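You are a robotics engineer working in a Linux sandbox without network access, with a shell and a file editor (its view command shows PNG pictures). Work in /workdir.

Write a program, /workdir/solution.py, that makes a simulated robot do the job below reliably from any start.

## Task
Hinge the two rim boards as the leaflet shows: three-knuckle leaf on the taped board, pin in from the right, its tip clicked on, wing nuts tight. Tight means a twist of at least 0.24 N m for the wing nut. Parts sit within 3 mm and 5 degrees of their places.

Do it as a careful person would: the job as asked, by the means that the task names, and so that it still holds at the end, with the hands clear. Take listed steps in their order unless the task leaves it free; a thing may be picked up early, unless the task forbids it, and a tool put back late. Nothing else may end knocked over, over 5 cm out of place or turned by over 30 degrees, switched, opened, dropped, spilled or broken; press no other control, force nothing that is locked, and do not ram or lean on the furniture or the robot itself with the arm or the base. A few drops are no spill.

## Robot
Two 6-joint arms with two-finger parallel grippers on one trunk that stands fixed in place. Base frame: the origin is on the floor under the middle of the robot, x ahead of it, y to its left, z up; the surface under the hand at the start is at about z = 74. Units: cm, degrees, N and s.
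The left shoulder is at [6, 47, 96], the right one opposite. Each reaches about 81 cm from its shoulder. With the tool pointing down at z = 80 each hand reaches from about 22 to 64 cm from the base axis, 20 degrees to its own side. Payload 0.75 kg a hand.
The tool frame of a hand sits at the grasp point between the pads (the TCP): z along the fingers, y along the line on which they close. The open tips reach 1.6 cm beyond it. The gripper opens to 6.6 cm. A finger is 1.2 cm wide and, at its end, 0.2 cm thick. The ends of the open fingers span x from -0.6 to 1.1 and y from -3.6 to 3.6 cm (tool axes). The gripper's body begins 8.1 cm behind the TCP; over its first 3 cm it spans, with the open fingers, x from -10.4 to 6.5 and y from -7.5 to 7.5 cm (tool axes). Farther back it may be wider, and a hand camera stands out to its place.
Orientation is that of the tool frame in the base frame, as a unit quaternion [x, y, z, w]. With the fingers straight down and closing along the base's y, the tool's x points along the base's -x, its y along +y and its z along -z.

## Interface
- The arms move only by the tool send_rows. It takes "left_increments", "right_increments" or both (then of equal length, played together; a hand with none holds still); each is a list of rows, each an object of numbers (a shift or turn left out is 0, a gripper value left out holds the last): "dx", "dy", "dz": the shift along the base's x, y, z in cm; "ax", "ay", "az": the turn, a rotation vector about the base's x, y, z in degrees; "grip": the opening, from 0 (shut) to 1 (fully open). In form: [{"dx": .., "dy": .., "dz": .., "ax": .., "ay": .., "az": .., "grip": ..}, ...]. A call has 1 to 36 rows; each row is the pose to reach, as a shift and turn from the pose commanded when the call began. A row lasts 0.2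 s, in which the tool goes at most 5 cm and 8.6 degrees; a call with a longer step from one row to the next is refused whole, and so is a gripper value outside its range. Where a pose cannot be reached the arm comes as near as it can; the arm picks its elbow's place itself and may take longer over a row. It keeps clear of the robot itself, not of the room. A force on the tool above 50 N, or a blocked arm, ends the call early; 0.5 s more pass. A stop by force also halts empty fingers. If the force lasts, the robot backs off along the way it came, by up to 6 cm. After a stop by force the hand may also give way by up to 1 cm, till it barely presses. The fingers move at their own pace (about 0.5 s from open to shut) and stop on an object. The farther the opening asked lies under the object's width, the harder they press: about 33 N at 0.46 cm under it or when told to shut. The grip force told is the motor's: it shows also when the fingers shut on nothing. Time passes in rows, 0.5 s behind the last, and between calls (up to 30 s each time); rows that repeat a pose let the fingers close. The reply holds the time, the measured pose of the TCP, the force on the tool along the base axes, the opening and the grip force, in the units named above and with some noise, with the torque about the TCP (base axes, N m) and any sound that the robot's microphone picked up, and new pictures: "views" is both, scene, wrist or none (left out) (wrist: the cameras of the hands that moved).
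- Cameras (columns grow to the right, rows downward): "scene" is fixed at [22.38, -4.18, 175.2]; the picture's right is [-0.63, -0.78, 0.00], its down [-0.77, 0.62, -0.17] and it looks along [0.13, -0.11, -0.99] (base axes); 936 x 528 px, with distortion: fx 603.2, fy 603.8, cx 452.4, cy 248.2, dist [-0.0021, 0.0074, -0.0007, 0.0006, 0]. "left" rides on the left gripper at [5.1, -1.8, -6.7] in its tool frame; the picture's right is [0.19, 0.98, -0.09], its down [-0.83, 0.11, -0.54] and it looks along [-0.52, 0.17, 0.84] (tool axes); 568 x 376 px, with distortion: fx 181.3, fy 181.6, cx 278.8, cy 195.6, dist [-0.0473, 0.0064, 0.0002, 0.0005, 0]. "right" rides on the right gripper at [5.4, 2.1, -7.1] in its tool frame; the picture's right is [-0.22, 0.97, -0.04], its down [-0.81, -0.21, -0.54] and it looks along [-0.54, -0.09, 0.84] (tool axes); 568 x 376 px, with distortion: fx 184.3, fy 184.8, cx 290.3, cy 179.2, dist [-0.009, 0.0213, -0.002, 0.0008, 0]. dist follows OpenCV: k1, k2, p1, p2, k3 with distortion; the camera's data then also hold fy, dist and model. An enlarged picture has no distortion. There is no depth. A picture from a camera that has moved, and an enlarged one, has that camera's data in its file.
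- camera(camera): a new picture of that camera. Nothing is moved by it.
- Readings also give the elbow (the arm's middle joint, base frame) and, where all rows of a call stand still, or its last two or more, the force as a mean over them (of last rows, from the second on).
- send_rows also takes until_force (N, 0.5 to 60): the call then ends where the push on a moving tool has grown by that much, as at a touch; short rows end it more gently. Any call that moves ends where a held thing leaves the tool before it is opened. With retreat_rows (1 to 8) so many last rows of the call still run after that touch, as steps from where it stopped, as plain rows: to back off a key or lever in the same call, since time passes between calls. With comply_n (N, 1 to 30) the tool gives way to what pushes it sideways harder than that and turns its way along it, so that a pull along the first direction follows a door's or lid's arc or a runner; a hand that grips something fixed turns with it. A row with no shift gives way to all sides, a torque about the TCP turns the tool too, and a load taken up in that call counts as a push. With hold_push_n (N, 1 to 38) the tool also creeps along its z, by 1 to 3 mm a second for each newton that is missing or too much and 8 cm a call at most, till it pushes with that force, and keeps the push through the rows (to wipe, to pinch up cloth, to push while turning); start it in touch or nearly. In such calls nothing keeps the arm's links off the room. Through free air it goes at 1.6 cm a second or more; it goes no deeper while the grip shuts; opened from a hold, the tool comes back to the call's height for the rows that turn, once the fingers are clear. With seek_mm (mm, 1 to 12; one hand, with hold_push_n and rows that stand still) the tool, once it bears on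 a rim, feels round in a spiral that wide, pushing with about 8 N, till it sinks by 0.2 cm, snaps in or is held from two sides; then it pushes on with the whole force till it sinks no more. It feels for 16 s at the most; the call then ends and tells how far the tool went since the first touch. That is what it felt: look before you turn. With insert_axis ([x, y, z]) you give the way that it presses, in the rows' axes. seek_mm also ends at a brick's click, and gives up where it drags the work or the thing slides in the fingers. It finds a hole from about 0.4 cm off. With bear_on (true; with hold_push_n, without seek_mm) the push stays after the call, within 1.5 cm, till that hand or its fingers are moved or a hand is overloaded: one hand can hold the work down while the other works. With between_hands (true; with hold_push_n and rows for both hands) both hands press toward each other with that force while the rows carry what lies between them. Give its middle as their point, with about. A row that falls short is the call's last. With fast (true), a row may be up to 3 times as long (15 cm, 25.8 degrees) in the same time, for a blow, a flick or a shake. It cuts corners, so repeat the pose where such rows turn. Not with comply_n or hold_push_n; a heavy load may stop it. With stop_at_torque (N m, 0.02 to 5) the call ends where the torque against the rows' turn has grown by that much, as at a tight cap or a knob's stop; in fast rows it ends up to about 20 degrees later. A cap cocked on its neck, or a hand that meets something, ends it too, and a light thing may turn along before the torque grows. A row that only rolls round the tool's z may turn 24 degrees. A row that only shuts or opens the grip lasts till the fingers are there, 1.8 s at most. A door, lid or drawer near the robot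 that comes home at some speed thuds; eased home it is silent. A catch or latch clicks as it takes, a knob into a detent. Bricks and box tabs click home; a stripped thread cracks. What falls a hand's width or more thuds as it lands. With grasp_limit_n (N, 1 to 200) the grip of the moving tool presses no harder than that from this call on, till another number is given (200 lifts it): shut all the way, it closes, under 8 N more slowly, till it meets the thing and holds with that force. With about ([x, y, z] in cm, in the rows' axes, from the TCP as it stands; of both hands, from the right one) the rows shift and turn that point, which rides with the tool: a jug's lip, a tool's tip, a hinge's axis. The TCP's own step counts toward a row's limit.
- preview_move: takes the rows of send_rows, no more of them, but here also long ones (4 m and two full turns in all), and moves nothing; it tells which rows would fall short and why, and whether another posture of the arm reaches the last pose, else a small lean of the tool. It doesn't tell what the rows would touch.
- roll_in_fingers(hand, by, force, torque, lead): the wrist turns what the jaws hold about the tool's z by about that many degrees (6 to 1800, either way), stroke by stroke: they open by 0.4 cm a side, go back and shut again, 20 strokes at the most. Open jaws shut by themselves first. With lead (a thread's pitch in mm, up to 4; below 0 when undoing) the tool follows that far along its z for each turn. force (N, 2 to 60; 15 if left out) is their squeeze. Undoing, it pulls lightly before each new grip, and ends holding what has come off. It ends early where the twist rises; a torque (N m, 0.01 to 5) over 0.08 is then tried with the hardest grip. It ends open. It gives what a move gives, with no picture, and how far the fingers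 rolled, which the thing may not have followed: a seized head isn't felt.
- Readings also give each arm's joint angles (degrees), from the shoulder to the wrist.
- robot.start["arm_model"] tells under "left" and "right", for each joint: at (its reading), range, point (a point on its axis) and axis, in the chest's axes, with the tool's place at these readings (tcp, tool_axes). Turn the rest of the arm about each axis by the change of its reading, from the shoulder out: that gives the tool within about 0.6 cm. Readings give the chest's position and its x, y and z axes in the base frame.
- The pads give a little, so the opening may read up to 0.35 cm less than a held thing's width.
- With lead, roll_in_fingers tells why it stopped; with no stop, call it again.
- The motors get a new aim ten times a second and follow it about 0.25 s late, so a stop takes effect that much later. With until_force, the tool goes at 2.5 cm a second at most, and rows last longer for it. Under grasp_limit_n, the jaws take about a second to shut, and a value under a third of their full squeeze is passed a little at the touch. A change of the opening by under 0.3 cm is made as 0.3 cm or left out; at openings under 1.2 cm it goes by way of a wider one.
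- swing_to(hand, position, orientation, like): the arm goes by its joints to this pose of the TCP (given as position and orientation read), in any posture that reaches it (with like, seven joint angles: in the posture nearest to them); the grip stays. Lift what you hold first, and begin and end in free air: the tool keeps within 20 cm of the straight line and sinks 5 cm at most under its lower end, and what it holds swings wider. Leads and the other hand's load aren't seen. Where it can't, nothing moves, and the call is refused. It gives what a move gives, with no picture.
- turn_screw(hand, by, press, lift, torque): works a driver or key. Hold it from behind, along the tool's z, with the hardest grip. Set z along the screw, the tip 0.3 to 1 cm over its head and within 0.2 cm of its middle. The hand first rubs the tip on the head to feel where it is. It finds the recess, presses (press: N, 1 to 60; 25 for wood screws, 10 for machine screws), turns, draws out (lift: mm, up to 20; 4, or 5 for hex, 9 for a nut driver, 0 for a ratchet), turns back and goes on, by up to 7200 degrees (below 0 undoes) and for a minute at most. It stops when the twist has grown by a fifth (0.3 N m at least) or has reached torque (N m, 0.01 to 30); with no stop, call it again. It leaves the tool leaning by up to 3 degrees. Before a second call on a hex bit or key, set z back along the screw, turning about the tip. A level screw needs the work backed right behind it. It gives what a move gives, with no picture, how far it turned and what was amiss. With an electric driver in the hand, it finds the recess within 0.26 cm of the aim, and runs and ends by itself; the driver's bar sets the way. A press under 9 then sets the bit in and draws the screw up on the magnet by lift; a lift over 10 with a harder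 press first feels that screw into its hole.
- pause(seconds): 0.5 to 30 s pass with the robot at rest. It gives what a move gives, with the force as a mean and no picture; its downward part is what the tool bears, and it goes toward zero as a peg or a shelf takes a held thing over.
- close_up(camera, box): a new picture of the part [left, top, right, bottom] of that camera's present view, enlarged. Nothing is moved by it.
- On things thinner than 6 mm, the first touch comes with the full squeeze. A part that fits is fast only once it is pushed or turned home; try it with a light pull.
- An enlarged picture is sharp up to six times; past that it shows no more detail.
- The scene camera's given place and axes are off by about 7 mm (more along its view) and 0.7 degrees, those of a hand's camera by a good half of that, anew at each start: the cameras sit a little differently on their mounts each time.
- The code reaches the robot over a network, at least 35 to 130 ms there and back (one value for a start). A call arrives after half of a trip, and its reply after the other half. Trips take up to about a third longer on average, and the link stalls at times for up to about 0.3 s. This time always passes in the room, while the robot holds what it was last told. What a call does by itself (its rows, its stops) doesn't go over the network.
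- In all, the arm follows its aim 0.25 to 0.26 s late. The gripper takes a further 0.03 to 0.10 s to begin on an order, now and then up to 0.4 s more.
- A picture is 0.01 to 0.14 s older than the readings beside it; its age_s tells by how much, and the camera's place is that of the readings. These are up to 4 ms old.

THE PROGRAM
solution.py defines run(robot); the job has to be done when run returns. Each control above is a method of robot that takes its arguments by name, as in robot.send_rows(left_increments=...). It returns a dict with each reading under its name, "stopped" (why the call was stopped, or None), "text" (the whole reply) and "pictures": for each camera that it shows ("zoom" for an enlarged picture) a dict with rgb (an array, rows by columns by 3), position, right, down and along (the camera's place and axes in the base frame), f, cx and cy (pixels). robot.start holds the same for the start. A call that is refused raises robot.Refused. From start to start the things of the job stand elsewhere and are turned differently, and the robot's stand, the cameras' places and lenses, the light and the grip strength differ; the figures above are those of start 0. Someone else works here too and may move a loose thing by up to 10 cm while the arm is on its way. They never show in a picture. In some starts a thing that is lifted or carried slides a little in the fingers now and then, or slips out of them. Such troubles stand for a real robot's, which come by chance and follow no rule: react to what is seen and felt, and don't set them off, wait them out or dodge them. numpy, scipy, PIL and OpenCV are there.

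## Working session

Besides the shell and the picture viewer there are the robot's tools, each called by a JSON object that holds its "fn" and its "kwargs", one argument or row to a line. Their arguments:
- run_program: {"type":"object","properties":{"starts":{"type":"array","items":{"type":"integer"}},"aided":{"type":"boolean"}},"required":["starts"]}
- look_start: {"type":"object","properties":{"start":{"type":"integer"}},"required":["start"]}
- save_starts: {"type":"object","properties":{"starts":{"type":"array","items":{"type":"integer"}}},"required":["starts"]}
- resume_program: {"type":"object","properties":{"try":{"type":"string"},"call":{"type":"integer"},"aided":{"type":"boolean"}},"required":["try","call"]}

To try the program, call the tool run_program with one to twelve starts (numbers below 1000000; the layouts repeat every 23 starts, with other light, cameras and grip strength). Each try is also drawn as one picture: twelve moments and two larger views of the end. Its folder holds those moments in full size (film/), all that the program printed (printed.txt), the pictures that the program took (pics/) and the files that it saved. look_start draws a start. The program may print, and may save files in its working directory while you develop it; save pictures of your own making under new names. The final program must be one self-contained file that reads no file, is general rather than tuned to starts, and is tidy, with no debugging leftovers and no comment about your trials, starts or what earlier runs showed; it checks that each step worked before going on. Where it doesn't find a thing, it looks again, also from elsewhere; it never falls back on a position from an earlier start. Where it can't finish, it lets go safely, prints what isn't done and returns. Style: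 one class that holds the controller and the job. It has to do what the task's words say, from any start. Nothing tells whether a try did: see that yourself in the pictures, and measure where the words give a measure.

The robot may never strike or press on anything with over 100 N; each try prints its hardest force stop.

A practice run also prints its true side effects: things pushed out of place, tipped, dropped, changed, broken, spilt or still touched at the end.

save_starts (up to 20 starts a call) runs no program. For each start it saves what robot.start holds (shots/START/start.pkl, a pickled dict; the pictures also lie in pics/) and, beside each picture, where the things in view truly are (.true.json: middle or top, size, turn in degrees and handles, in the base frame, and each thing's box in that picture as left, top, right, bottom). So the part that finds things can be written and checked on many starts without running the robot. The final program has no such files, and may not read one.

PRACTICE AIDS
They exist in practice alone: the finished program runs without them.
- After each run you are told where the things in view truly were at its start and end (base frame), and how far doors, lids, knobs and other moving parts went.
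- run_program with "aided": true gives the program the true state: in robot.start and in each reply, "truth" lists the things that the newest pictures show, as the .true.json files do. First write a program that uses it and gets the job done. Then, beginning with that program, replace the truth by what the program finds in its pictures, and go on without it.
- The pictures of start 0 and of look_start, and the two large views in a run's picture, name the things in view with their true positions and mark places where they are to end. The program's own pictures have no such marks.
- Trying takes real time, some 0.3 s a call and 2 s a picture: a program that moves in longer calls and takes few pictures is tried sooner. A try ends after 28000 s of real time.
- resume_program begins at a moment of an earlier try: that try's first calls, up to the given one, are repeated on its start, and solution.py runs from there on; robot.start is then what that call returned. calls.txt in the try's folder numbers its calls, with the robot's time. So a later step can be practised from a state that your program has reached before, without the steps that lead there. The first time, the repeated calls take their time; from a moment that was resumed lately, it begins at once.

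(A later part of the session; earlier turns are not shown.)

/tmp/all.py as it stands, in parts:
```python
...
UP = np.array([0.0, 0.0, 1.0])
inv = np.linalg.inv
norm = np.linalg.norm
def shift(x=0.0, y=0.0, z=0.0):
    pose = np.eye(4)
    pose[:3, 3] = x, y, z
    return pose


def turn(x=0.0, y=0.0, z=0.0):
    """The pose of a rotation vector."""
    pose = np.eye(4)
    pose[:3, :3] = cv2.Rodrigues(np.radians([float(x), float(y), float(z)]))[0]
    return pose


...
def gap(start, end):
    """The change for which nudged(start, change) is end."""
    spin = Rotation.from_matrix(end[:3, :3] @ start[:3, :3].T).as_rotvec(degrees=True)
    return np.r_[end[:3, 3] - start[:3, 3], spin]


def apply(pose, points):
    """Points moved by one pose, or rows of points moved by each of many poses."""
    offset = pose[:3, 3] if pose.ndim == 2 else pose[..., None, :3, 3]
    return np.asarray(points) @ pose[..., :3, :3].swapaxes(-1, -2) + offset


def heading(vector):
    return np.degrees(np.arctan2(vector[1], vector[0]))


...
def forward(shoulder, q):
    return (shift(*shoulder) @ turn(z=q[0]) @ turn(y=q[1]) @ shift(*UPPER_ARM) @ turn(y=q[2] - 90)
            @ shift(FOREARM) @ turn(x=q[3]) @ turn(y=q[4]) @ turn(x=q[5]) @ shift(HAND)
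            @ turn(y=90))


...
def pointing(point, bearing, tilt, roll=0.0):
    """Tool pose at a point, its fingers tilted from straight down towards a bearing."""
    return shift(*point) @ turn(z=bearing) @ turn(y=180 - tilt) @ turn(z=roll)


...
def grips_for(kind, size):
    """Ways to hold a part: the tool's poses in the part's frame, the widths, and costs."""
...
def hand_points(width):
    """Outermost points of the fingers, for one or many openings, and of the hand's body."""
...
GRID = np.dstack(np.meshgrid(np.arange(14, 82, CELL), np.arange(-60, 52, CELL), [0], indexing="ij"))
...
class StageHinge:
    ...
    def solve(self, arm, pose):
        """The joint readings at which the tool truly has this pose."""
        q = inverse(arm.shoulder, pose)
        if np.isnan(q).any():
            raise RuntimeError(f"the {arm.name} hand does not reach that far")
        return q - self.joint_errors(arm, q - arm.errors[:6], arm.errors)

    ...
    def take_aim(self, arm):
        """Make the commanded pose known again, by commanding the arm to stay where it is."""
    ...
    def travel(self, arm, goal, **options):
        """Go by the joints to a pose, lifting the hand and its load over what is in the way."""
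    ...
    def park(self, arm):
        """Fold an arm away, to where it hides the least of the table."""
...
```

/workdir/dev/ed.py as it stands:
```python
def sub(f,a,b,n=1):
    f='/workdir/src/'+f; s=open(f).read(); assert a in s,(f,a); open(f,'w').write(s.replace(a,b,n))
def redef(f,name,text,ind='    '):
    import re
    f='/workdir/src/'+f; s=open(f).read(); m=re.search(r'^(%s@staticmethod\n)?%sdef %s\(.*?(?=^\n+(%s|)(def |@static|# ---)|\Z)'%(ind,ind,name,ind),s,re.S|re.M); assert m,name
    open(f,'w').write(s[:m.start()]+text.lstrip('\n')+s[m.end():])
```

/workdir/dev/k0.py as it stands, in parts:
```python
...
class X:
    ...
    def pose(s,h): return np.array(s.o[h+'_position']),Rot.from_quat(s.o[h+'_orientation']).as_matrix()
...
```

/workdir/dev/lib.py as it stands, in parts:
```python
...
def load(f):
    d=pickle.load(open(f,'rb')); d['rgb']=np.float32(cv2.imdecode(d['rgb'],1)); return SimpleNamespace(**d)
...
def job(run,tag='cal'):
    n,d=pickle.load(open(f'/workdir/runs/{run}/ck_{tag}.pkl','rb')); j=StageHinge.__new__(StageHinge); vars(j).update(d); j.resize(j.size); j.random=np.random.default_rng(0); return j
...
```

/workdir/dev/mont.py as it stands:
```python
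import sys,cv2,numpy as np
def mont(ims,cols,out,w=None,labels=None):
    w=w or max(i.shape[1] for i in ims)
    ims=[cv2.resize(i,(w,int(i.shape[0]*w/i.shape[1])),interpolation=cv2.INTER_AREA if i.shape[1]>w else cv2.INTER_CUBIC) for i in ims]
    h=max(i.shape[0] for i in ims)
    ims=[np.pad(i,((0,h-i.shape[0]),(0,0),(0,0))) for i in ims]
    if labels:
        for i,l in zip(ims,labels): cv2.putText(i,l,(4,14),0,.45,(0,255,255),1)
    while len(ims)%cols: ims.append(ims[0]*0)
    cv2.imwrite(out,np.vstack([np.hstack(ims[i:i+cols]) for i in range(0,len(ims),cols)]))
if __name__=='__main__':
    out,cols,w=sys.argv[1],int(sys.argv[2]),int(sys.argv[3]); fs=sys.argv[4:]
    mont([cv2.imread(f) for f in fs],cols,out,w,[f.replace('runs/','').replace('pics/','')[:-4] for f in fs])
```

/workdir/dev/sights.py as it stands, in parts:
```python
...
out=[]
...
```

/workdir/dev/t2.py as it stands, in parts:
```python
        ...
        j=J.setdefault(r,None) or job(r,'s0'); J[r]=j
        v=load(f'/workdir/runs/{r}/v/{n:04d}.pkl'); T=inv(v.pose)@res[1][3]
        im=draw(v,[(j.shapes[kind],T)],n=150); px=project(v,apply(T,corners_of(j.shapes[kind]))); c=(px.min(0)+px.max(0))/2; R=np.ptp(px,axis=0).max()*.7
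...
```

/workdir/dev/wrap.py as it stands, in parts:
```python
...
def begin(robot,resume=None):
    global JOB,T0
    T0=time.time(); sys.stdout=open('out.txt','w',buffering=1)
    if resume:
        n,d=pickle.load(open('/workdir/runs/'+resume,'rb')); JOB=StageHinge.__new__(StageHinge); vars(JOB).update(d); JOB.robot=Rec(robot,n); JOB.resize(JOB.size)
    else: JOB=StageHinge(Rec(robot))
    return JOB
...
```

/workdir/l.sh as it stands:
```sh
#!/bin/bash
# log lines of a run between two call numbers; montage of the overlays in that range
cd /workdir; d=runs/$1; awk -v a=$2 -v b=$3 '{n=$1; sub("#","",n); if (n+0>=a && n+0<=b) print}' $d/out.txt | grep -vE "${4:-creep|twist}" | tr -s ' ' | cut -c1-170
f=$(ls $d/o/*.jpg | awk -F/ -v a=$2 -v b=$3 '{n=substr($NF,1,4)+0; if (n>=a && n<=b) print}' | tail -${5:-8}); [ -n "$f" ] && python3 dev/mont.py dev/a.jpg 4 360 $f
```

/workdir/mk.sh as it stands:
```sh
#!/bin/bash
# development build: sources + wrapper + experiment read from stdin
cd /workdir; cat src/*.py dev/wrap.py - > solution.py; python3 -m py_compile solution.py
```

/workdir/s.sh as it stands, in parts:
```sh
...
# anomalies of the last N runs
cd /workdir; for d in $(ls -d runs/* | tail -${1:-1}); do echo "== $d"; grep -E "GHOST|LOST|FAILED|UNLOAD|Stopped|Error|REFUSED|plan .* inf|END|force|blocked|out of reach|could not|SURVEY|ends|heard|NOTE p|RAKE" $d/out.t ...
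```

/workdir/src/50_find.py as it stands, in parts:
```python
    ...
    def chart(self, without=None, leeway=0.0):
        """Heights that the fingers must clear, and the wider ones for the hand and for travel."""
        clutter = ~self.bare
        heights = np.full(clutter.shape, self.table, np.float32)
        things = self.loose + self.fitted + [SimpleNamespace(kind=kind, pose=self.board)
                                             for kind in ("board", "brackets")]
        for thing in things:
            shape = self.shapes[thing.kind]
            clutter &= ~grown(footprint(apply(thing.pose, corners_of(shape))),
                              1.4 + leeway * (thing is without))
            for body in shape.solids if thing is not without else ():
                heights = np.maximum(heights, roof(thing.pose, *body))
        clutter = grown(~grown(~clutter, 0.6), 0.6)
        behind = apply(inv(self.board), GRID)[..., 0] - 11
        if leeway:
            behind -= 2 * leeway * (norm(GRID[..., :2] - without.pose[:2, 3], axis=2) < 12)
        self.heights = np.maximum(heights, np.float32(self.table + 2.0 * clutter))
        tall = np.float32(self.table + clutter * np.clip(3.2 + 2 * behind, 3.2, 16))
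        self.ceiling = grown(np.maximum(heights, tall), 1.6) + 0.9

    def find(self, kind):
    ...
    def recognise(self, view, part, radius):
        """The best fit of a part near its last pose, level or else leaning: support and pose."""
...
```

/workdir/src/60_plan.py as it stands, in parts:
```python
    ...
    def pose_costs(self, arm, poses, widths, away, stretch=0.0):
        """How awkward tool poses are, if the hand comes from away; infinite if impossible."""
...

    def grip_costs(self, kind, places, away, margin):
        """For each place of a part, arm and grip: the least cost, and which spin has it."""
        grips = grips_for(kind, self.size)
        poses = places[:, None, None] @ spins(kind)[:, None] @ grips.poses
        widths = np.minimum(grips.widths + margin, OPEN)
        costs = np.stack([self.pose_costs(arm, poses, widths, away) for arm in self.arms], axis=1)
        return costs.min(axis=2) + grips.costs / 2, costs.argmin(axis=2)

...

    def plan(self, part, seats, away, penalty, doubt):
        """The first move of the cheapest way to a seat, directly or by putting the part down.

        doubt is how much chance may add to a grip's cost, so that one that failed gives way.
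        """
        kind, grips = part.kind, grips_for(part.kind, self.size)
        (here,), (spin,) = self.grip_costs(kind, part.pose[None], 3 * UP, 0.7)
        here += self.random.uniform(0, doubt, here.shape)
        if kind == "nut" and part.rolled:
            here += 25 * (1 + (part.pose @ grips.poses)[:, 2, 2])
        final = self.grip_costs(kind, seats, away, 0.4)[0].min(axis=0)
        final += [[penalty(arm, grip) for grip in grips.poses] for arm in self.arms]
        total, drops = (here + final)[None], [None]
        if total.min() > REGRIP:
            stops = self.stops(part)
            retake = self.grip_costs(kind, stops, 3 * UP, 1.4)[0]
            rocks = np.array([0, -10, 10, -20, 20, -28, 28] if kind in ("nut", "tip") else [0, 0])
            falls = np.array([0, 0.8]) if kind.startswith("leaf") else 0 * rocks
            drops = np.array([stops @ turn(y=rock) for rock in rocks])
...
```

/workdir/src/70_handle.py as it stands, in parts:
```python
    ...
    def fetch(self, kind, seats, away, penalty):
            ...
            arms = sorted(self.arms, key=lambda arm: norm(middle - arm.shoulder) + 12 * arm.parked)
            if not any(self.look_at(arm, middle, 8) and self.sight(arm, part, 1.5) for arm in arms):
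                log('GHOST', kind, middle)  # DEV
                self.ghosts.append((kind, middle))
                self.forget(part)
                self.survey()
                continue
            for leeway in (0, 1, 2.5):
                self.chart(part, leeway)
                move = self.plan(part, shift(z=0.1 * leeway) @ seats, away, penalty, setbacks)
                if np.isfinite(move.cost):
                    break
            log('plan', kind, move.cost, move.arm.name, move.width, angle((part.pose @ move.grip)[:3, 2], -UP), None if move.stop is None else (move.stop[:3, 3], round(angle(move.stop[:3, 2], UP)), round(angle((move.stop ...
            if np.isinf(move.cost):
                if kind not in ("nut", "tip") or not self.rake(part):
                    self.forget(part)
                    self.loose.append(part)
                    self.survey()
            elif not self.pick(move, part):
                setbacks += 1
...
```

{"fn": "run_program", "kwargs": {
  "starts": [5],
  "aided": true
}}

```text
start 5: the program crashed; ended at 5 s after 2 calls; force stops 0; side effects: none; picture: runs/046_start5/film.png
truly, at the start (base frame, cm): three-knuckle stage hinge leaf middle [37.5, 22.4, 75.8], turned -153.0 degrees; two-knuckle stage hinge leaf middle [49.2, 22.7, 75.8], turned 95.0 degrees; ball-head pin middle [28.3, -3.5, 74.7], turned -170.0 degrees; pin tip middle [29.6, 12.0, 73.9], turned 0.0 degrees; wing nut middle [35.7, -15.5, 73.8], turned -77.0 degrees; wing nut middle [25.6, -13.2, 73.8], turned 174.0 degrees; wing nut middle [45.4, -3.2, 73.8], turned 45.0 degrees; wing nut middle [53.8, -17.8, 73.8], turned -165.0 degrees; leaf rest middle [42.6, 22.4, 74.1], turned -85.0 degrees; cross screwdriver middle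 [37.6, 31.8, 74.6], turned 19.0 degrees; pin rest middle [28.4, -3.7, 74.1], turned -80.0 degrees; cross-head screw middle [42.3, 40.8, 75.1], turned -65.0 degrees; screw block middle [47.0, 43.0, 74.1], turned -65.0 degrees; leaflet middle [69.7, 1.6, 87.1], turned -89.0 degrees; wedge middle [25.7, 52.0, 74.0], turned 33.0 degrees
truly, at the end (base frame, cm): three-knuckle stage hinge leaf middle [37.5, 22.4, 75.8], turned -153.0 degrees; two-knuckle stage hinge leaf middle [49.2, 22.7, 75.8], turned 95.0 degrees; ball-head pin middle [28.3, -3.5, 74.7], turned -170.0 degrees; pin tip middle [29.6, 12.0, 73.9], turned 0.0 degrees; wing nut middle [35.7, -15.5, 73.8], turned -77.0 degrees; wing nut middle [25.6, -13.2, 73.8], turned 174.0 degrees; wing nut middle [45.4, -3.2, 73.8], turned 45.0 degrees; wing nut middle [53.8, -17.8, 73.8], turned -165.0 degrees; leaf rest middle [42.6, 22.4, 74.1], turned -85.0 degrees; cross screwdriver middle [37.6, 31.8, 74.6], turned 19.0 degrees; cross-head screw middle [42.3, 40.8, 75.1], turned -65.0 degrees; pin rest middle [28.4, -3.7, 74.1], turned -80.0 degrees; screw block middle [47.0, 43.0, 74.1], turned -65.0 degrees; leaflet middle [69.7, 1.6, 87.1], turned -89.0 degrees; wedge middle [25.7, 52.0, 74.0], turned 33.0 degrees
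Traceback (most recent call last):
  File "solution.py", line 2046, in run
    j.travel(a,pointing((36,y,92),0,0)); T=forward(a.shoulder,a.aim)
    ~~~~~~~~^^^^^^^^^^^^^^^^^^^^^^^^^^^
  File "solution.py", line 783, in travel
    start, end = self.joints(arm), self.solve(arm, goal)
                                   ~~~~~~~~~~^^^^^^^^^^^
  File "solution.py", line 630, in solve
    raise RuntimeError(f"the {arm.name} hand does not reach that far")
RuntimeError: the left hand does not reach that far
```

```bash
cd /workdir/dev; cat > e1.py <<'E'
from ed import *
sub('50_find.py',"""        behind = apply(inv(self.board), GRID)[..., 0] - 11
        if leeway:
            behind -= 2 * leeway * (norm(GRID[..., :2] - without.pose[:2, 3], axis=2) < 12)
""","""        bold = leeway and leeway * (norm(GRID[..., :2] - without.pose[:2, 3], axis=2) < 16)
        behind = apply(inv(self.board), GRID)[..., 0] - 11 - 2 * bold
""")
sub('50_find.py',"clutter * np.clip(3.2 + 2 * behind, 3.2, 16))","clutter * (3.2 - 0.5 * bold + np.clip(2 * behind, 0, 13)))")
sub('50_find.py','''for the hand and for travel."""''','''for the hand and for travel.

        Whatever is not bare table counts as clutter, the taller the farther behind the boards.
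        Round the part that is left out, leeway makes these guesses less cautious.
        """''')
sub('60_plan.py',"def grip_costs(self, kind, places, away, margin):","def grip_costs(self, kind, places, away, margin, stretch=0.0):")
sub('60_plan.py',"self.pose_costs(arm, poses, widths, away) for","self.pose_costs(arm, poses, widths, away, stretch) for")
sub('60_plan.py',"def plan(self, part, seats, away, penalty, doubt):","def plan(self, part, seats, away, penalty, doubt, leeway):")
sub('60_plan.py',"""so that one that failed gives way.
""","""so that one that failed gives way;
        leeway narrows the margins that are kept to other things and to the joints' limits.
""")
sub('60_plan.py',"        (here,), (spin,) = self.grip_costs(kind, part.pose[None], 3 * UP, 0.7)","        self.chart(part, leeway)\n        (here,), (spin,) = self.grip_costs(kind, part.pose[None], 3 * UP, 0.7, 1.4 * leeway)")
sub('60_plan.py',"self.grip_costs(kind, seats, away, 0.4)","self.grip_costs(kind, shift(z=0.1 * leeway) @ seats, away, 0.4)")
sub('70_handle.py',"""                self.chart(part, leeway)
                move = self.plan(part, shift(z=0.1 * leeway) @ seats, away, penalty, setbacks)
                if np.isfinite(move.cost):
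""","""                move = self.plan(part, seats, away, penalty, setbacks, leeway)
                if move.cost < 40:
""")
E
python3 e1.py; cat > t1.py <<'E'
from lib import *
for r,n in (('045_start121',173),('045_start133',171)):
    j=job(r,'s1'); part=j.find('leaf2'); g=grips_for('leaf2',j.size)
    v=load(f'/workdir/runs/{r}/v/{n:04d}.pkl'); s,part.pose=j.recognise(v,part,1.5)
    for it in range(3):
      for lw in (0,1,2.5):
        m=j.plan(part,np.array([shift(z=.6)@j.board@turn(z=180)]),2.6*UP,lambda a,g:0,0,lw); T=part.pose@m.grip
        if m.cost<40: break
      print(r,lw,round(m.cost,1),m.arm.name,round(m.width,1),j.solve(m.arm,T).round(),'body',(apply(T,hand_points(1)[1])[:,2].min()-j.table).round(1),None if m.stop is None else (m.stop[:3,3]-[0,0,j.table],round(heading(m.stop[:,0]))))
      if m.stop is None: break
      part.pose=m.stop
E
python3 t1.py;  cd ..; ./mk.sh <<'E'
def run(robot):
    j=begin(robot); j.park(j.right); a=j.left
    for z in (77,88):
      for y in (3,12,20,28):
        j.travel(a,pointing((32,y,92),-45,0)); j.take_aim(a); T=forward(a.shoulder,a.aim)
        for yaw in (0,180):
          rows=[dict(zip(("dx", "dy", "dz", "ax", "ay", "az"),gap(T,pointing((x,y,z),-yaw*.99,0)).tolist())) for x in np.arange(32,8,-1.)]
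          t=robot.preview_move(left_increments=rows)['text']
          print('PV',y,z,yaw,t[:230].replace('\n',' '))
E
```

```text
045_start121 2.5 35.5 left 4.4 [-20.  66.  41. -43.  54.  76.] body 3.5 (array([ 41.81, -13.19,   0.8 ]), -135)
045_start121 0 13.3 right 1.2 [  35.   43.   80.   17.   58. -109.] body 6.9 None
045_start133 1 27.1 right 4.1 [  45.   65.   42.   -9.   42. -166.] body 4.7 (array([ 42.71, -29.69,   0.8 ]), 45)
045_start133 0 0.8 right 4.9 [ 28.  32. 100.  -5.  54. -15.] body 10.1 None
```

{"fn": "run_program", "kwargs": {
  "starts": [6],
  "aided": true
}}

```text
start 6: the program ran to its end; ended at 27 s after 27 calls; force stops 0; side effects: none; picture: runs/047_start6/film.png
truly, at the start (base frame, cm): three-knuckle stage hinge leaf middle [55.7, 19.6, 77.3], turned 22.0 degrees; two-knuckle stage hinge leaf middle [65.4, 9.7, 77.3], turned -78.0 degrees; ball-head pin middle [38.6, 1.9, 76.3], turned -10.0 degrees; pin tip middle [54.9, 8.5, 75.5], turned 44.0 degrees; wing nut middle [50.5, -14.8, 75.4], turned 139.0 degrees; wing nut middle [41.6, -22.1, 75.4], turned 169.0 degrees; wing nut middle [52.9, -19.9, 75.4], turned -121.0 degrees; wing nut middle [55.3, -24.3, 75.4], turned -74.0 degrees; pin rest middle [38.4, 2.1, 75.7], turned -148.0 degrees; leaf rest middle [61.1, 14.2, 75.6], turned -138.0 degrees; leaflet middle [80.0, -17.7, 88.8], turned -129.0 degrees
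truly, at the end (base frame, cm): three-knuckle stage hinge leaf middle [55.7, 19.6, 77.3], turned 22.0 degrees; two-knuckle stage hinge leaf middle [65.4, 9.7, 77.3], turned -78.0 degrees; ball-head pin middle [38.6, 1.9, 76.3], turned -10.0 degrees; pin tip middle [54.9, 8.5, 75.5], turned 44.0 degrees; wing nut middle [50.5, -14.8, 75.4], turned 139.0 degrees; wing nut middle [41.6, -22.1, 75.4], turned 169.0 degrees; wing nut middle [52.9, -19.9, 75.4], turned -121.0 degrees; wing nut middle [55.3, -24.3, 75.4], turned -74.0 degrees; pin rest middle [38.4, 2.1, 75.7], turned -148.0 degrees; leaf rest middle [61.1, 14.2, 75.6], turned -138.0 degrees; cross screwdriver middle [67.1, 25.9, 76.3], turned -38.0 degrees; wedge middle [70.9, 37.9, 75.6], turned -60.0 degrees
```

```bash
cd /workdir; grep "^PV" runs/047*/out.txt | sed -E 's/[0-9]+, ([0-9]+, )+/../; s/left hand//; s/the arm would//' | cut -c1-150
```

```text
PV 3 77 0  would fall short: row ..24 (row 13:  meet the robot's body; short by 0.6 cm and 0.0 degrees; no clear posture reaches the last pose from he
PV 3 77 180  would fall short: row ..24 (row 13:  meet the robot's body; short by 0.7 cm and 0.0 degrees; no clear posture reaches the last pose from 
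PV 12 77 0  would fall short: row ..24 (row 13:  meet the robot's body; short by 0.6 cm and 0.0 degrees; no clear posture reaches the last pose from h
PV 12 77 180  would fall short: row ..24 (row 13:  meet the robot's body; short by 0.7 cm and 0.0 degrees; no clear posture reaches the last pose from
PV 20 77 0  would fall short: row ..24 (row 13:  meet the robot's body; short by 0.6 cm and 0.0 degrees; no clear posture reaches the last pose from h
PV 20 77 180  would fall short: row ..24 (row 13:  meet the robot's body; short by 0.7 cm and 0.0 degrees; no clear posture reaches the last pose from
PV 28 77 0  would fall short: row ..24 (row 13:  meet the robot's body; short by 0.6 cm and 0.0 degrees; no clear posture reaches the last pose from h
PV 28 77 180  would fall short: row ..24 (row 13:  meet the robot's body; short by 0.7 cm and 0.0 degrees; no clear posture reaches the last pose from
PV 3 88 0 every row is in reach
PV 3 88 180 every row is in reach
PV 12 88 0 every row is in reach
PV 12 88 180 every row is in reach
PV 20 88 0 every row is in reach
PV 20 88 180 every row is in reach
PV 28 88 0 every row is in reach
PV 28 88 180 every row is in reach
```

```bash
cd /workdir; ./l.sh 045_start122 1030 1350 "creep|twist|NOTE a|SURVEY|stroke|locate" 0 | sed -E 's/(sight nut [0-9.]+) \[[^]]*\]/\1/; s/array//' | cut -c1-105 | head -44; cd runs/045_start122/o; python3 /workdir/dev/mont.py /workdir/dev/a.jpg 5 280 $(ls *_nut.jpg *_load.jpg | sort | awk '$1>"1030" && $1<"1300"' | head -15)
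```

```text
#1031 sight nut 0.113 h 0.673 [-0.95 -0.31 -0.04] -0.207
#1033 sight nut 0.069 h 0.662 [-0.95 0.3 -0.04] -0.07
#1036 sight nut 0.023 h 0.689 [-0.95 -0.31 -0.03] -0.147
#1036 GHOST nut [ 44.61 -12.39 74.35]
#1068 sight nut 0.91 h 0.709 [-1. 0.02 -0.02] 1.0
#1068 plan nut inf left 3.251 39.059 None
#1068 RAKE 1.632 right [ 0.56 0.32 -0.77]
#1082 sight nut 0.894 h 0.63 [-0.96 -0.28 0.01] 1.0
#1082 plan nut 16.559 right 1.168 19.923 (([ 45.01, -12.6 , 74.34]), 90, 15)
#1084 sight nut 0.813 h 0.602 [-0.95 -0.32 -0.01] 1.0
#1101 at grip [ 0.02 -0.01 -0.28 -0.31 -0.1 -0.12]
#1104 load nut 1.14 0.854 [ -0.16 0.01 0.04 -1.05 -11.2 -6.13]
#1112 at drop [-0.07 -0.05 0.12 10.6 -0.48 6.06]
#1117 sight nut 0.082 h 0.753 [-0.88 -0.47 -0.02] -0.065
#1120 sight nut 0.025 h 0.795 [-0.98 -0.18 -0.02] -0.158
#1120 GHOST nut [ 44.05 -12.74 74.44]
#1151 sight nut 0.949 h 0.568 [-1. -0.01 -0.02] 1.0
#1151 plan nut 8.609 right 3.251 11.135 (([42.43, 1.54, 77.57]), 10, 70)
#1153 sight nut 0.92 h 0.634 [-0.96 -0.28 0.01] 1.0
#1169 at grip [ 0.02 0.06 -0.03 0.32 -0.12 0.07]
#1172 load nut 3.15 0.792 [-0.07 -0.05 -0.04 14.99 2.98 0.62]
 #1173 ['heard: thud', 'stopped in row 24 (right hand): the held thing left the tool; the commanded pose 
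#1179 sight nut 0.794 h 0.723 [-0.94 0.33 -0. ] 1.0
#1179 plan nut 9.482 right 3.251 11.696 (([42.43, 1.54, 77.68]), 20, 60)
#1181 sight nut 0.935 h 0.846 [-0.88 0.48 0.04] 1.0
#1200 at grip [ 0.05 0.05 0.14 0.52 -0.72 -0.08]
#1201 LOST AT PICK 2.24 3.251
#1206 sight nut 0.784 h 0.628 [-0.88 0.41 0.23] 1.0
#1206 plan nut 8.661 left 3.251 7.921 (([41.32, 7.44, 77.57]), 10, 70)
#1210 sight nut 0.873 h 0.577 [-0.88 0.42 0.25] 1.0
#1241 at grip [-0. 0.01 0.23 -0.64 -0.9 -0.71]
#1242 LOST AT PICK 1.98 3.251
#1247 sight nut 0.827 h 0.56 [-0.85 0.45 0.27] 1.0
#1247 plan nut 8.737 left 3.251 8.994 (([41.32, 7.44, 77.57]), 10, 60)
#1249 sight nut 0.888 h 0.41 [-0.84 0.46 0.29] 1.0
#1272 at grip [ 0.04 0.04 0.17 -0.26 -0.22 0.52]
#1273 LOST AT PICK 0.91 3.251
#1278 sight nut 0.885 h 0.448 [-0.95 0.3 0.02] 1.0
#1278 plan nut 9.308 left 3.251 5.427 (([41.32, 7.44, 77.68]), 20, 70)
#1280 sight nut 0.953 h 0.614 [-0.95 0.3 0.02] 1.0
#1304 NOTE pick blocked
#1307 sight nut 0.913 h 0.304 [-1. 0. 0.01] 1.0
#1307 plan nut 8.674 right 3.251 19.191 (([42.43, 1.54, 77.57]), 10, 60)
#1310 sight nut 0.917 h 0.749 [-0.95 0.3 0.04] 1.0
```

View /workdir/dev/a.jpg

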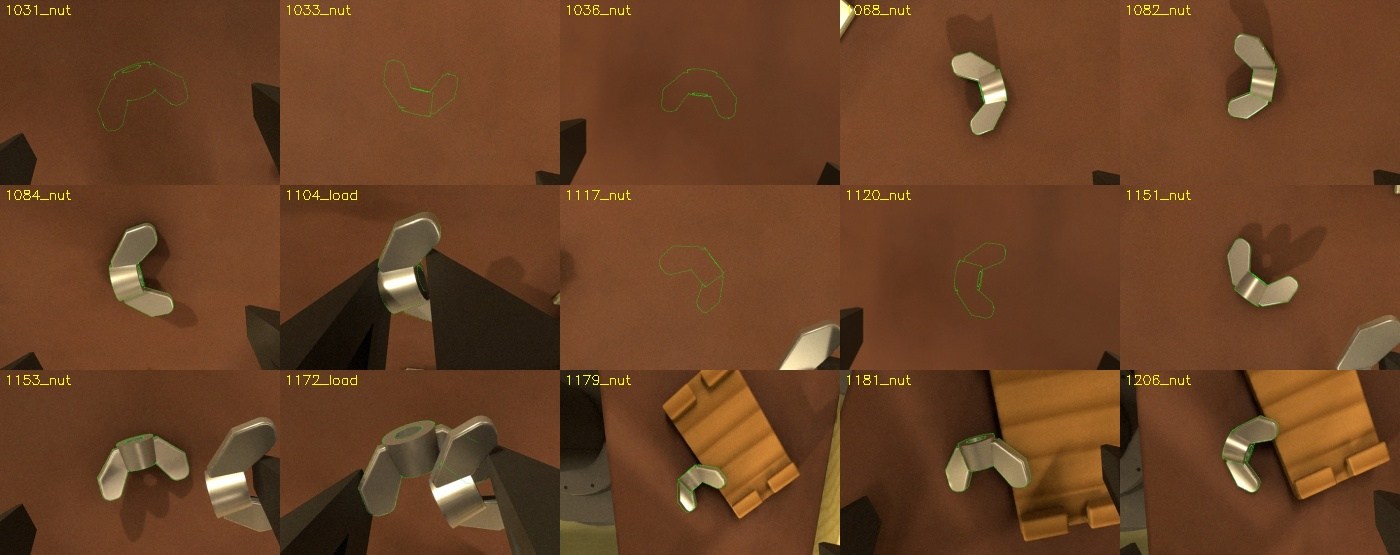

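```bash
cd /workdir; grep -E "passed|blocked|plan|GHOST|Stopped|CHECK" runs/045_start122/out.txt | awk '{n=$1; sub("#","",n)} n+0>1500' | sed -E 's/stopped in row [0-9]+ //; s/: the force on the tool passed its limit at//; s/ \(the readings.*//; s/; the comm.*//; s/\(array.*//' | tr -s ' ' | cut -c1-60 | head -24 | tr '\n' '|'; echo; ./l.sh 045_start127 165 400 "creep|twist|NOTE a|SURVEY|locate|sight" 0 | cut -c1-100;  ./l.sh 045_start127 1140 1162 "twist|NOTE a|SURVEY|locate" 0 | cut -c1-100 | tail -5; ./l.sh 045_start135 890 908 "twist" 0 | cut -c1-100 | tail -4; grep CHECK runs/045_start135/out.txt | cut -d' ' -f1,3 | tr '\n' ' '; cd runs; python3 /workdir/dev/mont.py /workdir/dev/a.jpg 4 340 045_start123/o/0098* 045_start123/o/0265* $(ls 045_start127/o/*leaf2.jpg | head -5 | tail -3) $(ls 045_start122/o/*nut.jpg | tail -3)
```

```text
#1527 CHECKPOINT s7 t 2741.5 real 2293|#1533 GHOST nut [57.81 13.37 78.2 ]|#1567 GHOST nut [59.9 7.69 78.46]|#1597 plan nut 1.117 left 3.251 15.778 None|#1602 plan nut 1.322 left 3.251 10.914 None| #1617 ['(left hand) 52 N|#1617 NOTE pick blocked|#1622 GHOST nut [42.36 31.63 74.66]|#1656 GHOST nut [46.51 2.53 78.2 ]|#1689 GHOST nut [58.97 11.91 78.46]|#1720 plan nut 1.565 left 3.251 21.132 None|#1726 plan nut 1.39 left 3.251 20.09 None|#1746 NOTE pick blocked|#1749 GHOST nut [43.86 32.13 74.63]|#1779 GHOST nut [45.59 32.32 74.6 ]|#1813 GHOST nut [48.16 1.85 78.2 ]|#1843 plan nut 1.534 left 3.251 18.622 None| #1854 ['(left hand) 62 N| #1857 ['(left hand) 50 N| #1859 ['(left hand) 52 N|#1869 plan nut 1.128 left 3.251 18.493 None| #1882 ['(left hand) 60 N| #1885 ['(left hand) 50 N| #1887 ['(left hand) 50 N|
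#168 load leaf3 1.66 0.895 [-0. -0. 0. -0.07 0.02 -0.03]
#173 CHECKPOINT s1 t 376.6 real 425
#176 plan leaf2 9.692 left 5.227 28.884 (array([37.27, -0.28, 74.77]), 0, 30)
#191 at grip [-0.01 0.02 -0.01 -0.21 0.15 0.2 ]
#194 load leaf2 5.25 0.952 [0.06 0.01 0.11 0.11 0.34 0.25]
#199 at drop [-0.09 0.28 -0.02 0.72 0.22 0.2 ]
#205 plan leaf2 3.3 right 5.227 22.72 None
#214 GHOST leaf2 [39.05 -1.2 75.48]
#246 plan leaf2 7.658 left 5.227 14.216 (array([37.91, 5.84, 74.73]), 0, 15)
#257 at grip [-0.01 -0. 0.04 0.03 0.02 0.1 ]
#260 load leaf2 5.25 0.977 [0.04 0.01 0.04 0.17 0.09 0.13]
#270 at drop [-0.04 0.14 -0.02 0.27 -0.34 -0.38]
#276 plan leaf2 2.598 right 5.227 30.848 None
#286 at grip [-0.11 -0.06 -0.08 -0.03 0.14 0.42]
#289 load leaf2 5.25 0.967 [ 0.05 -0.01 0.06 -0.06 0.34 -0.42]
#292 load leaf2 5.25 0.89 [0. 0.01 0. 0.72 0.03 1.06]
#318 load leaf2 5.25 0.845 [-0.01 0.01 -0. -0.51 0.23 -0.92]
#319 OFFER FAILED leaf2
#321 load leaf2 5.25 0.887 [ 0.01 -0.02 -0.01 -0.04 -0.07 0.16]
#337 load leaf2 5.26 0.938 [-0.09 -0.01 -0.16 -0. -6.56 0.09]
#338 OFFER FAILED leaf2
#340 load leaf2 5.26 0.91 [ 0. 0.03 0.02 0.01 -0.91 0.06]
#376 load leaf2 5.26 0.893 [-0.01 -0.01 0.01 -0.05 -0.12 -0.1 ]
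#377 OFFER FAILED leaf2
#379 load leaf2 5.26 0.919 [-0.01 -0. 0.01 -0.18 -0.25 -0.17]
#1155 sight nut 0.992 [-0.01 0.12 0.13 -0.26 -0.62 -1.51] h 0.772 [-1. 0.01 0.01] 1.0
#1155 plan nut 15.351 right 1.167 30.094 (array([ 33.59, -23.18, 75.41]), 90, 30)
#1157 sight nut 0.971 [ 0.05 -0.02 0. -0.23 0.91 -0.23] h 0.685 [-1. -0.01 0. ] 1.0
 #1160 ['stopped in row 10 (right hand): the force on the tool passed its limit at 50 N (the reading
#1160 NOTE pick blocked
#900 stroke 17 False -71 2983 [-0.1 0.11 0.13] 0.0 -0.017
#903 locate nut [ 0.03 0.08 -0.02 0.48 -0.08 59.57] 0.908
 #907 ['stopped in row 10 (right hand): the force on the tool passed its limit at 50 N (the readings
#100 s0 #233 s1 #311 s2 #410 s3 #653 s4 #1128 s5 #1550 s6 #2076 s7 #2261 s8 
```

View /workdir/dev/a.jpg

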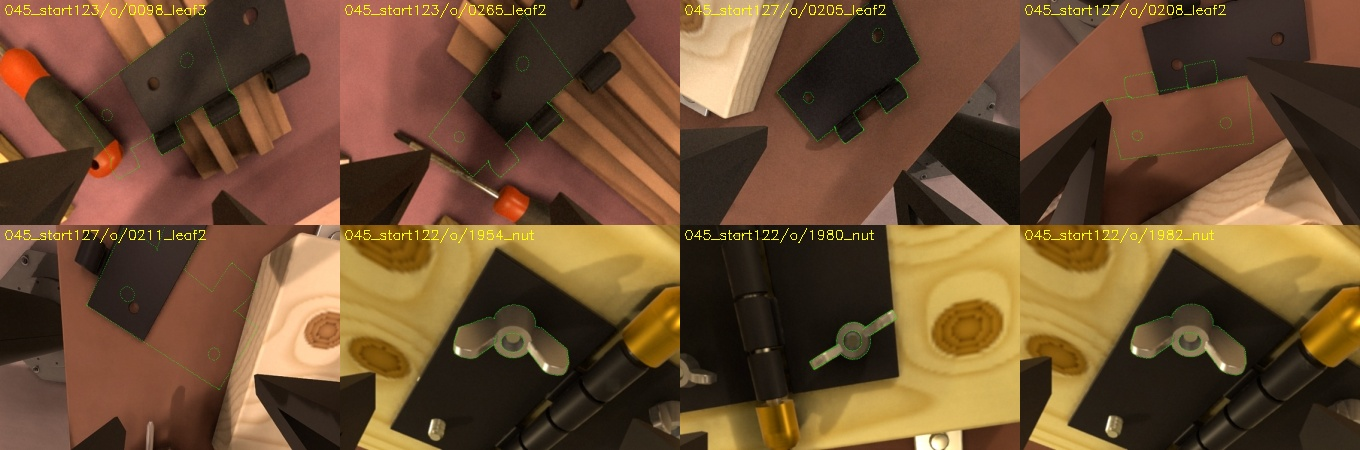

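```bash
cd /workdir; grep -E "^#(1597|1602|1720|1726|1600|1604) sight" runs/045_start122/out.txt | tr -s ' ' | sed -E 's/\[[^]]*\] h/h/'; ./l.sh 045_start135 730 1128 "creep|twist|NOTE a|SURVEY|sight|load|board" 0 | sed -E 's/locate nut \[ ?[-0-9.]+ [-0-9.]+ ([-0-9.]+) [-0-9.]+ [-0-9.]+ ([-0-9.]+) ?\]/L \1 \2/; s/stroke //' | cut -c1-70 | tr '\n' '|'; cat runs/045*/out.txt | grep -E "^#[0-9]+ (fork|stroke)" | awk '/fork/{if(n)printf "%s:%d ",f,n; f=$4; n=0} /stroke/{n++} END{print f":"n}'
```

```text
#1597 sight nut 0.555 h 0.339 [-0.08 0.07 0.99] 0.609
#1602 sight nut 0.606 h 0.072 [-0.01 0.1 0.99] 0.443
#1604 sight nut 0.278 h 0.68 [-0.95 0.31 0. ] -0.062
#1720 sight nut 0.607 h 0.113 [-0.02 -0. 1. ] 0.51
#1726 sight nut 0.556 h 0.085 [-0. 0. 1.] 0.427
#730 fork right 32|#732 L -0.02 2.56 0.966| #735 ['stopped in row 18 (right hand): the held thing left the tool; |#737 0 True -97 223 [0.05 0.09 0.04] 0.631 0.094|#740 L 0.1 6.05 0.981| #743 ['stopped in row 6 (right hand): the held thing left the tool; t|#745 1 True -66 414 [-0.02 0.04 0.05] 0.569 0.009| #750 ['stopped in row 16 (right hand): the held thing left the tool; |#752 2 True -55 595 [0.31 0.03 0.38] 0.516 0.038|#757 3 True -54 775 [0.1 0.04 0.25] 0.465 0.125|#762 4 True -55 955 [-0.18 0.01 -0.4 ] 0.415 -0.049|#765 L 0.11 -3.55 0.998| #768 ['stopped in row 10 (right hand): the held thing left the tool; |#770 5 True -50 1131 [-0.09 -0.12 -0.38] 0.365 0.028| #775 ['stopped in row 6 (right hand): the held thing left the tool; t|#777 6 True -54 1311 [0.01 0.06 0.45] 0.316 0.106| #782 ['stopped in row 5 (right hand): the held thing left the tool; t|#784 7 True -55 1491 [0.04 0.01 0.21] 0.267 0.074|#790 8 False -54 1671 [-0.01 -0.01 0.09] 0.216 0.104|#793 L 0.14 169.56 0.957|#797 9 False -44 1841 [ 0.07 -0.01 0.07]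 0.166 0.149|#800 L 0.14 -0.61 0.985|#804 10 False -54 2020 [-0.09 -0. -0.38] 0.119 0.046|#807 L 0.15 175.17 0.965|#811 11 False -49 2196 [-0.04 0.03 0.14] 0.069 0.062|#814 L 0.14 -2.52 0.977|#818 12 False -51 2373 [ 0.03 -0.06 -0.02] 0.021 0.081|#821 L 0.13 -4.21 0.977|#825 13 False -50 2548 [0.16 0.15 0.12] 0.0 0.178|#828 L 0.09 5.38 0.998|#832 L -0.06 0.12 0.933|#837 15 False -59 2734 [-0.09 -0.11 -0.38] 0.0 -0.024|#840 L -0.02 81.09 0.974| #843 ['stopped in row 24 (right hand): the torque grew by the amount |#868 16 False -127 2805 [-0.05 -0.02 -0.02] 0.0 0.194|#871 L -0.05 8.99 0.949| #875 ['stopped in row 24 (right hand): the torque grew by the amount |#900 17 False -71 2983 [-0.1 0.11 0.13] 0.0 -0.017|#903 L -0.02 59.57 0.908| #907 ['stopped in row 10 (right hand): the force on the tool passed i|#932 18 False -126 3122 [-0.05 -0.05 -0.31] 0.0 0.007|#935 L -0.08 138.03 0.898| #938 ['stopped in row 5 (right hand): the held thing left the tool; t|#942 19 False -125 3372 [ 0.21 -0.05 0.41] 0.0 0.023|#945 L 0.04 71.42 0.978| #948 ['stopped in row 10 (right hand): the torque grew by the amount | #951 ['stopped in row 2 (right hand): the held thing left the tool; t|#975 20 False -126 3401 [-0.11 -0.02 0.12] 0.0 -0.028|#978 L -0.1 28.7 0.933| #981 ['stopped in row 9 (right hand): the torque grew by the amount a| #1004 ['stopped in row 2 (right hand): the held thing left the tool; |#1008 21 False -126 3429 [0.16 0.06 0.16] 0.0 0.096|#1011 L -0.09 25.02 0.92| #1014 ['stopped in row 18 (right hand): the held thing left the tool;|#1018 22 False -123 3678 [-0.08 -0.05 -0.02] 0.0 -0.053|#1021 L 0.05 70.29 0.982| #1024 ['stopped in row 17 (right hand): the torque grew by the amount|#1049 23 False -124 3730 [0.12 0.12 0.25] 0.0 -0.055|#1052 L -0.08 48.5 0.886| #1055 ['stopped in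 row 9 (right hand): the torque grew by the amount |#1080 24 False -121 3752 [ 0.02 -0. 0.26] 0.0 0.48|#1083 L 0.02 14.45 0.919| #1086 ['stopped in row 10 (right hand): the held thing left the tool;| #1089 ['stopped in row 29 (right hand): the torque grew by the amount|#1114 25 False -114 3975 [0.01 0.01 0.01] 0.0 0.321|#1117 L 0.04 42.15 0.932| #1121 ['stopped in row 22 (right hand): the torque grew by the amount|#1125 26 False -114 4109 [-0.16 -0.05 -0.4 ] 0.0 0.873|#1128 L -0.12 133.34 0.92|#1128 tight at 0.13|#1128 CHECKPOINT s5 t 2078.5 real 2000|6:11 18:11 0:12 6:11 0:10 10:11 0:10 0:12 6:14 18:13 0:14 2:15 16:14 0:14 4:14 32:17 18:14 18:16 4:15 32:26 20:21 18:25 6:15
```

```bash
cd /workdir; python3 - <<'E'
import re,glob
for f in sorted(glob.glob('runs/04[45]*/out.txt')):
    tw=[];out=[]
    for l in open(f):
        p=l.replace('[',' ').replace(']',' ').split()
        if len(p)<3: continue
        if p[1]=='fork': out.append(f'\n  t{p[3]}:')
        if p[1]=='twist': tw.append(float(p[4]))
        if p[1]=='stroke':
            if tw: out.append(f'z{float(p[8]):+.1f}/n{len(tw)}/{max(tw):.1f}')
            tw=[]
    s=' '.join(out).split('\n'); s=[x for x in s if x.count('/n')>1]
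    if s: print(f[5:17],*s)
E
grep -E "^#(10(5[6-9]|[67][0-9])) +twist" runs/045_start135/out.txt | awk '{printf "%.0f:%.2f ",$3,$5}'
```

```text
044_start11/   t30: z+0.2/n24/0.6 z-0.0/n6/0.8 
044_start3/o   t22: z+0.0/n24/0.6 z-0.4/n24/0.6 z+0.1/n24/0.5 z+0.2/n24/0.5 z+0.1/n6/0.7    t10: z+0.1/n24/0.5 z+0.2/n8/0.8
045_start119   t0: z-0.1/n16/0.6 z+0.0/n8/0.7 
045_start120   t10: z-0.0/n8/0.5 z+0.0/n13/0.7 
045_start122   t6: z-0.1/n11/0.5 z+0.1/n8/0.7    t0: z-0.0/n13/0.6 z+0.0/n8/0.7
045_start123   t2: z-0.1/n24/0.7 z-0.1/n15/0.7 
045_start127   t32: z+0.1/n24/0.5 z+0.0/n24/0.5 z-0.4/n24/0.6 z-0.4/n24/0.2 z+0.2/n13/0.7    t18: z-0.2/n19/0.7 z-0.0/n18/0.7    t18: z-0.2/n24/0.6 z+0.2/n24/0.7 z+0.0/n4/0.7    t4: z-0.0/n9/0.6 z-0.1/n24/0.6 z+0.3/n3/0.7
045_start135   t32: z-0.0/n24/0.3 z+0.1/n24/0.4 z-0.3/n24/0.1 z+0.1/n24/0.1 z+0.2/n24/0.7 z+0.2/n24/0.3 z+0.3/n24/0.6 z+0.0/n24/0.3 z-0.4/n3/0.9    t20: z+0.1/n24/0.7 z-0.1/n24/0.1 z+0.2/n24/0.2 z+0.0/n24/0.7 z-0.0/n24/0.4 z-0.1/n7/0.7    t18: z-0.3/n24/0.4 z+0.2/n24/0.4 z-0.1/n24/0.6 z-0.2/n24/0.5 z+0.2/n24/0.4 z-0.1/n24/0.4 z-0.1/n24/0.4 z+0.3/n24/0.4 z-0.1/n24/0.4 z-0.1/n24/0.5 z+0.0/n7/0.8 
-102:0.08 -100:0.17 -99:0.07 -97:0.08 -96:0.14 -94:0.11 -93:0.10 -91:0.14 -89:0.08 -88:0.19 -87:0.22 -85:0.09 -84:0.26 -82:0.28 -81:0.34 -79:0.38 -77:0.34 -76:0.37 -75:0.42 -73:0.54 -72:0.59 -70:0.52 -69:0.49 
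```

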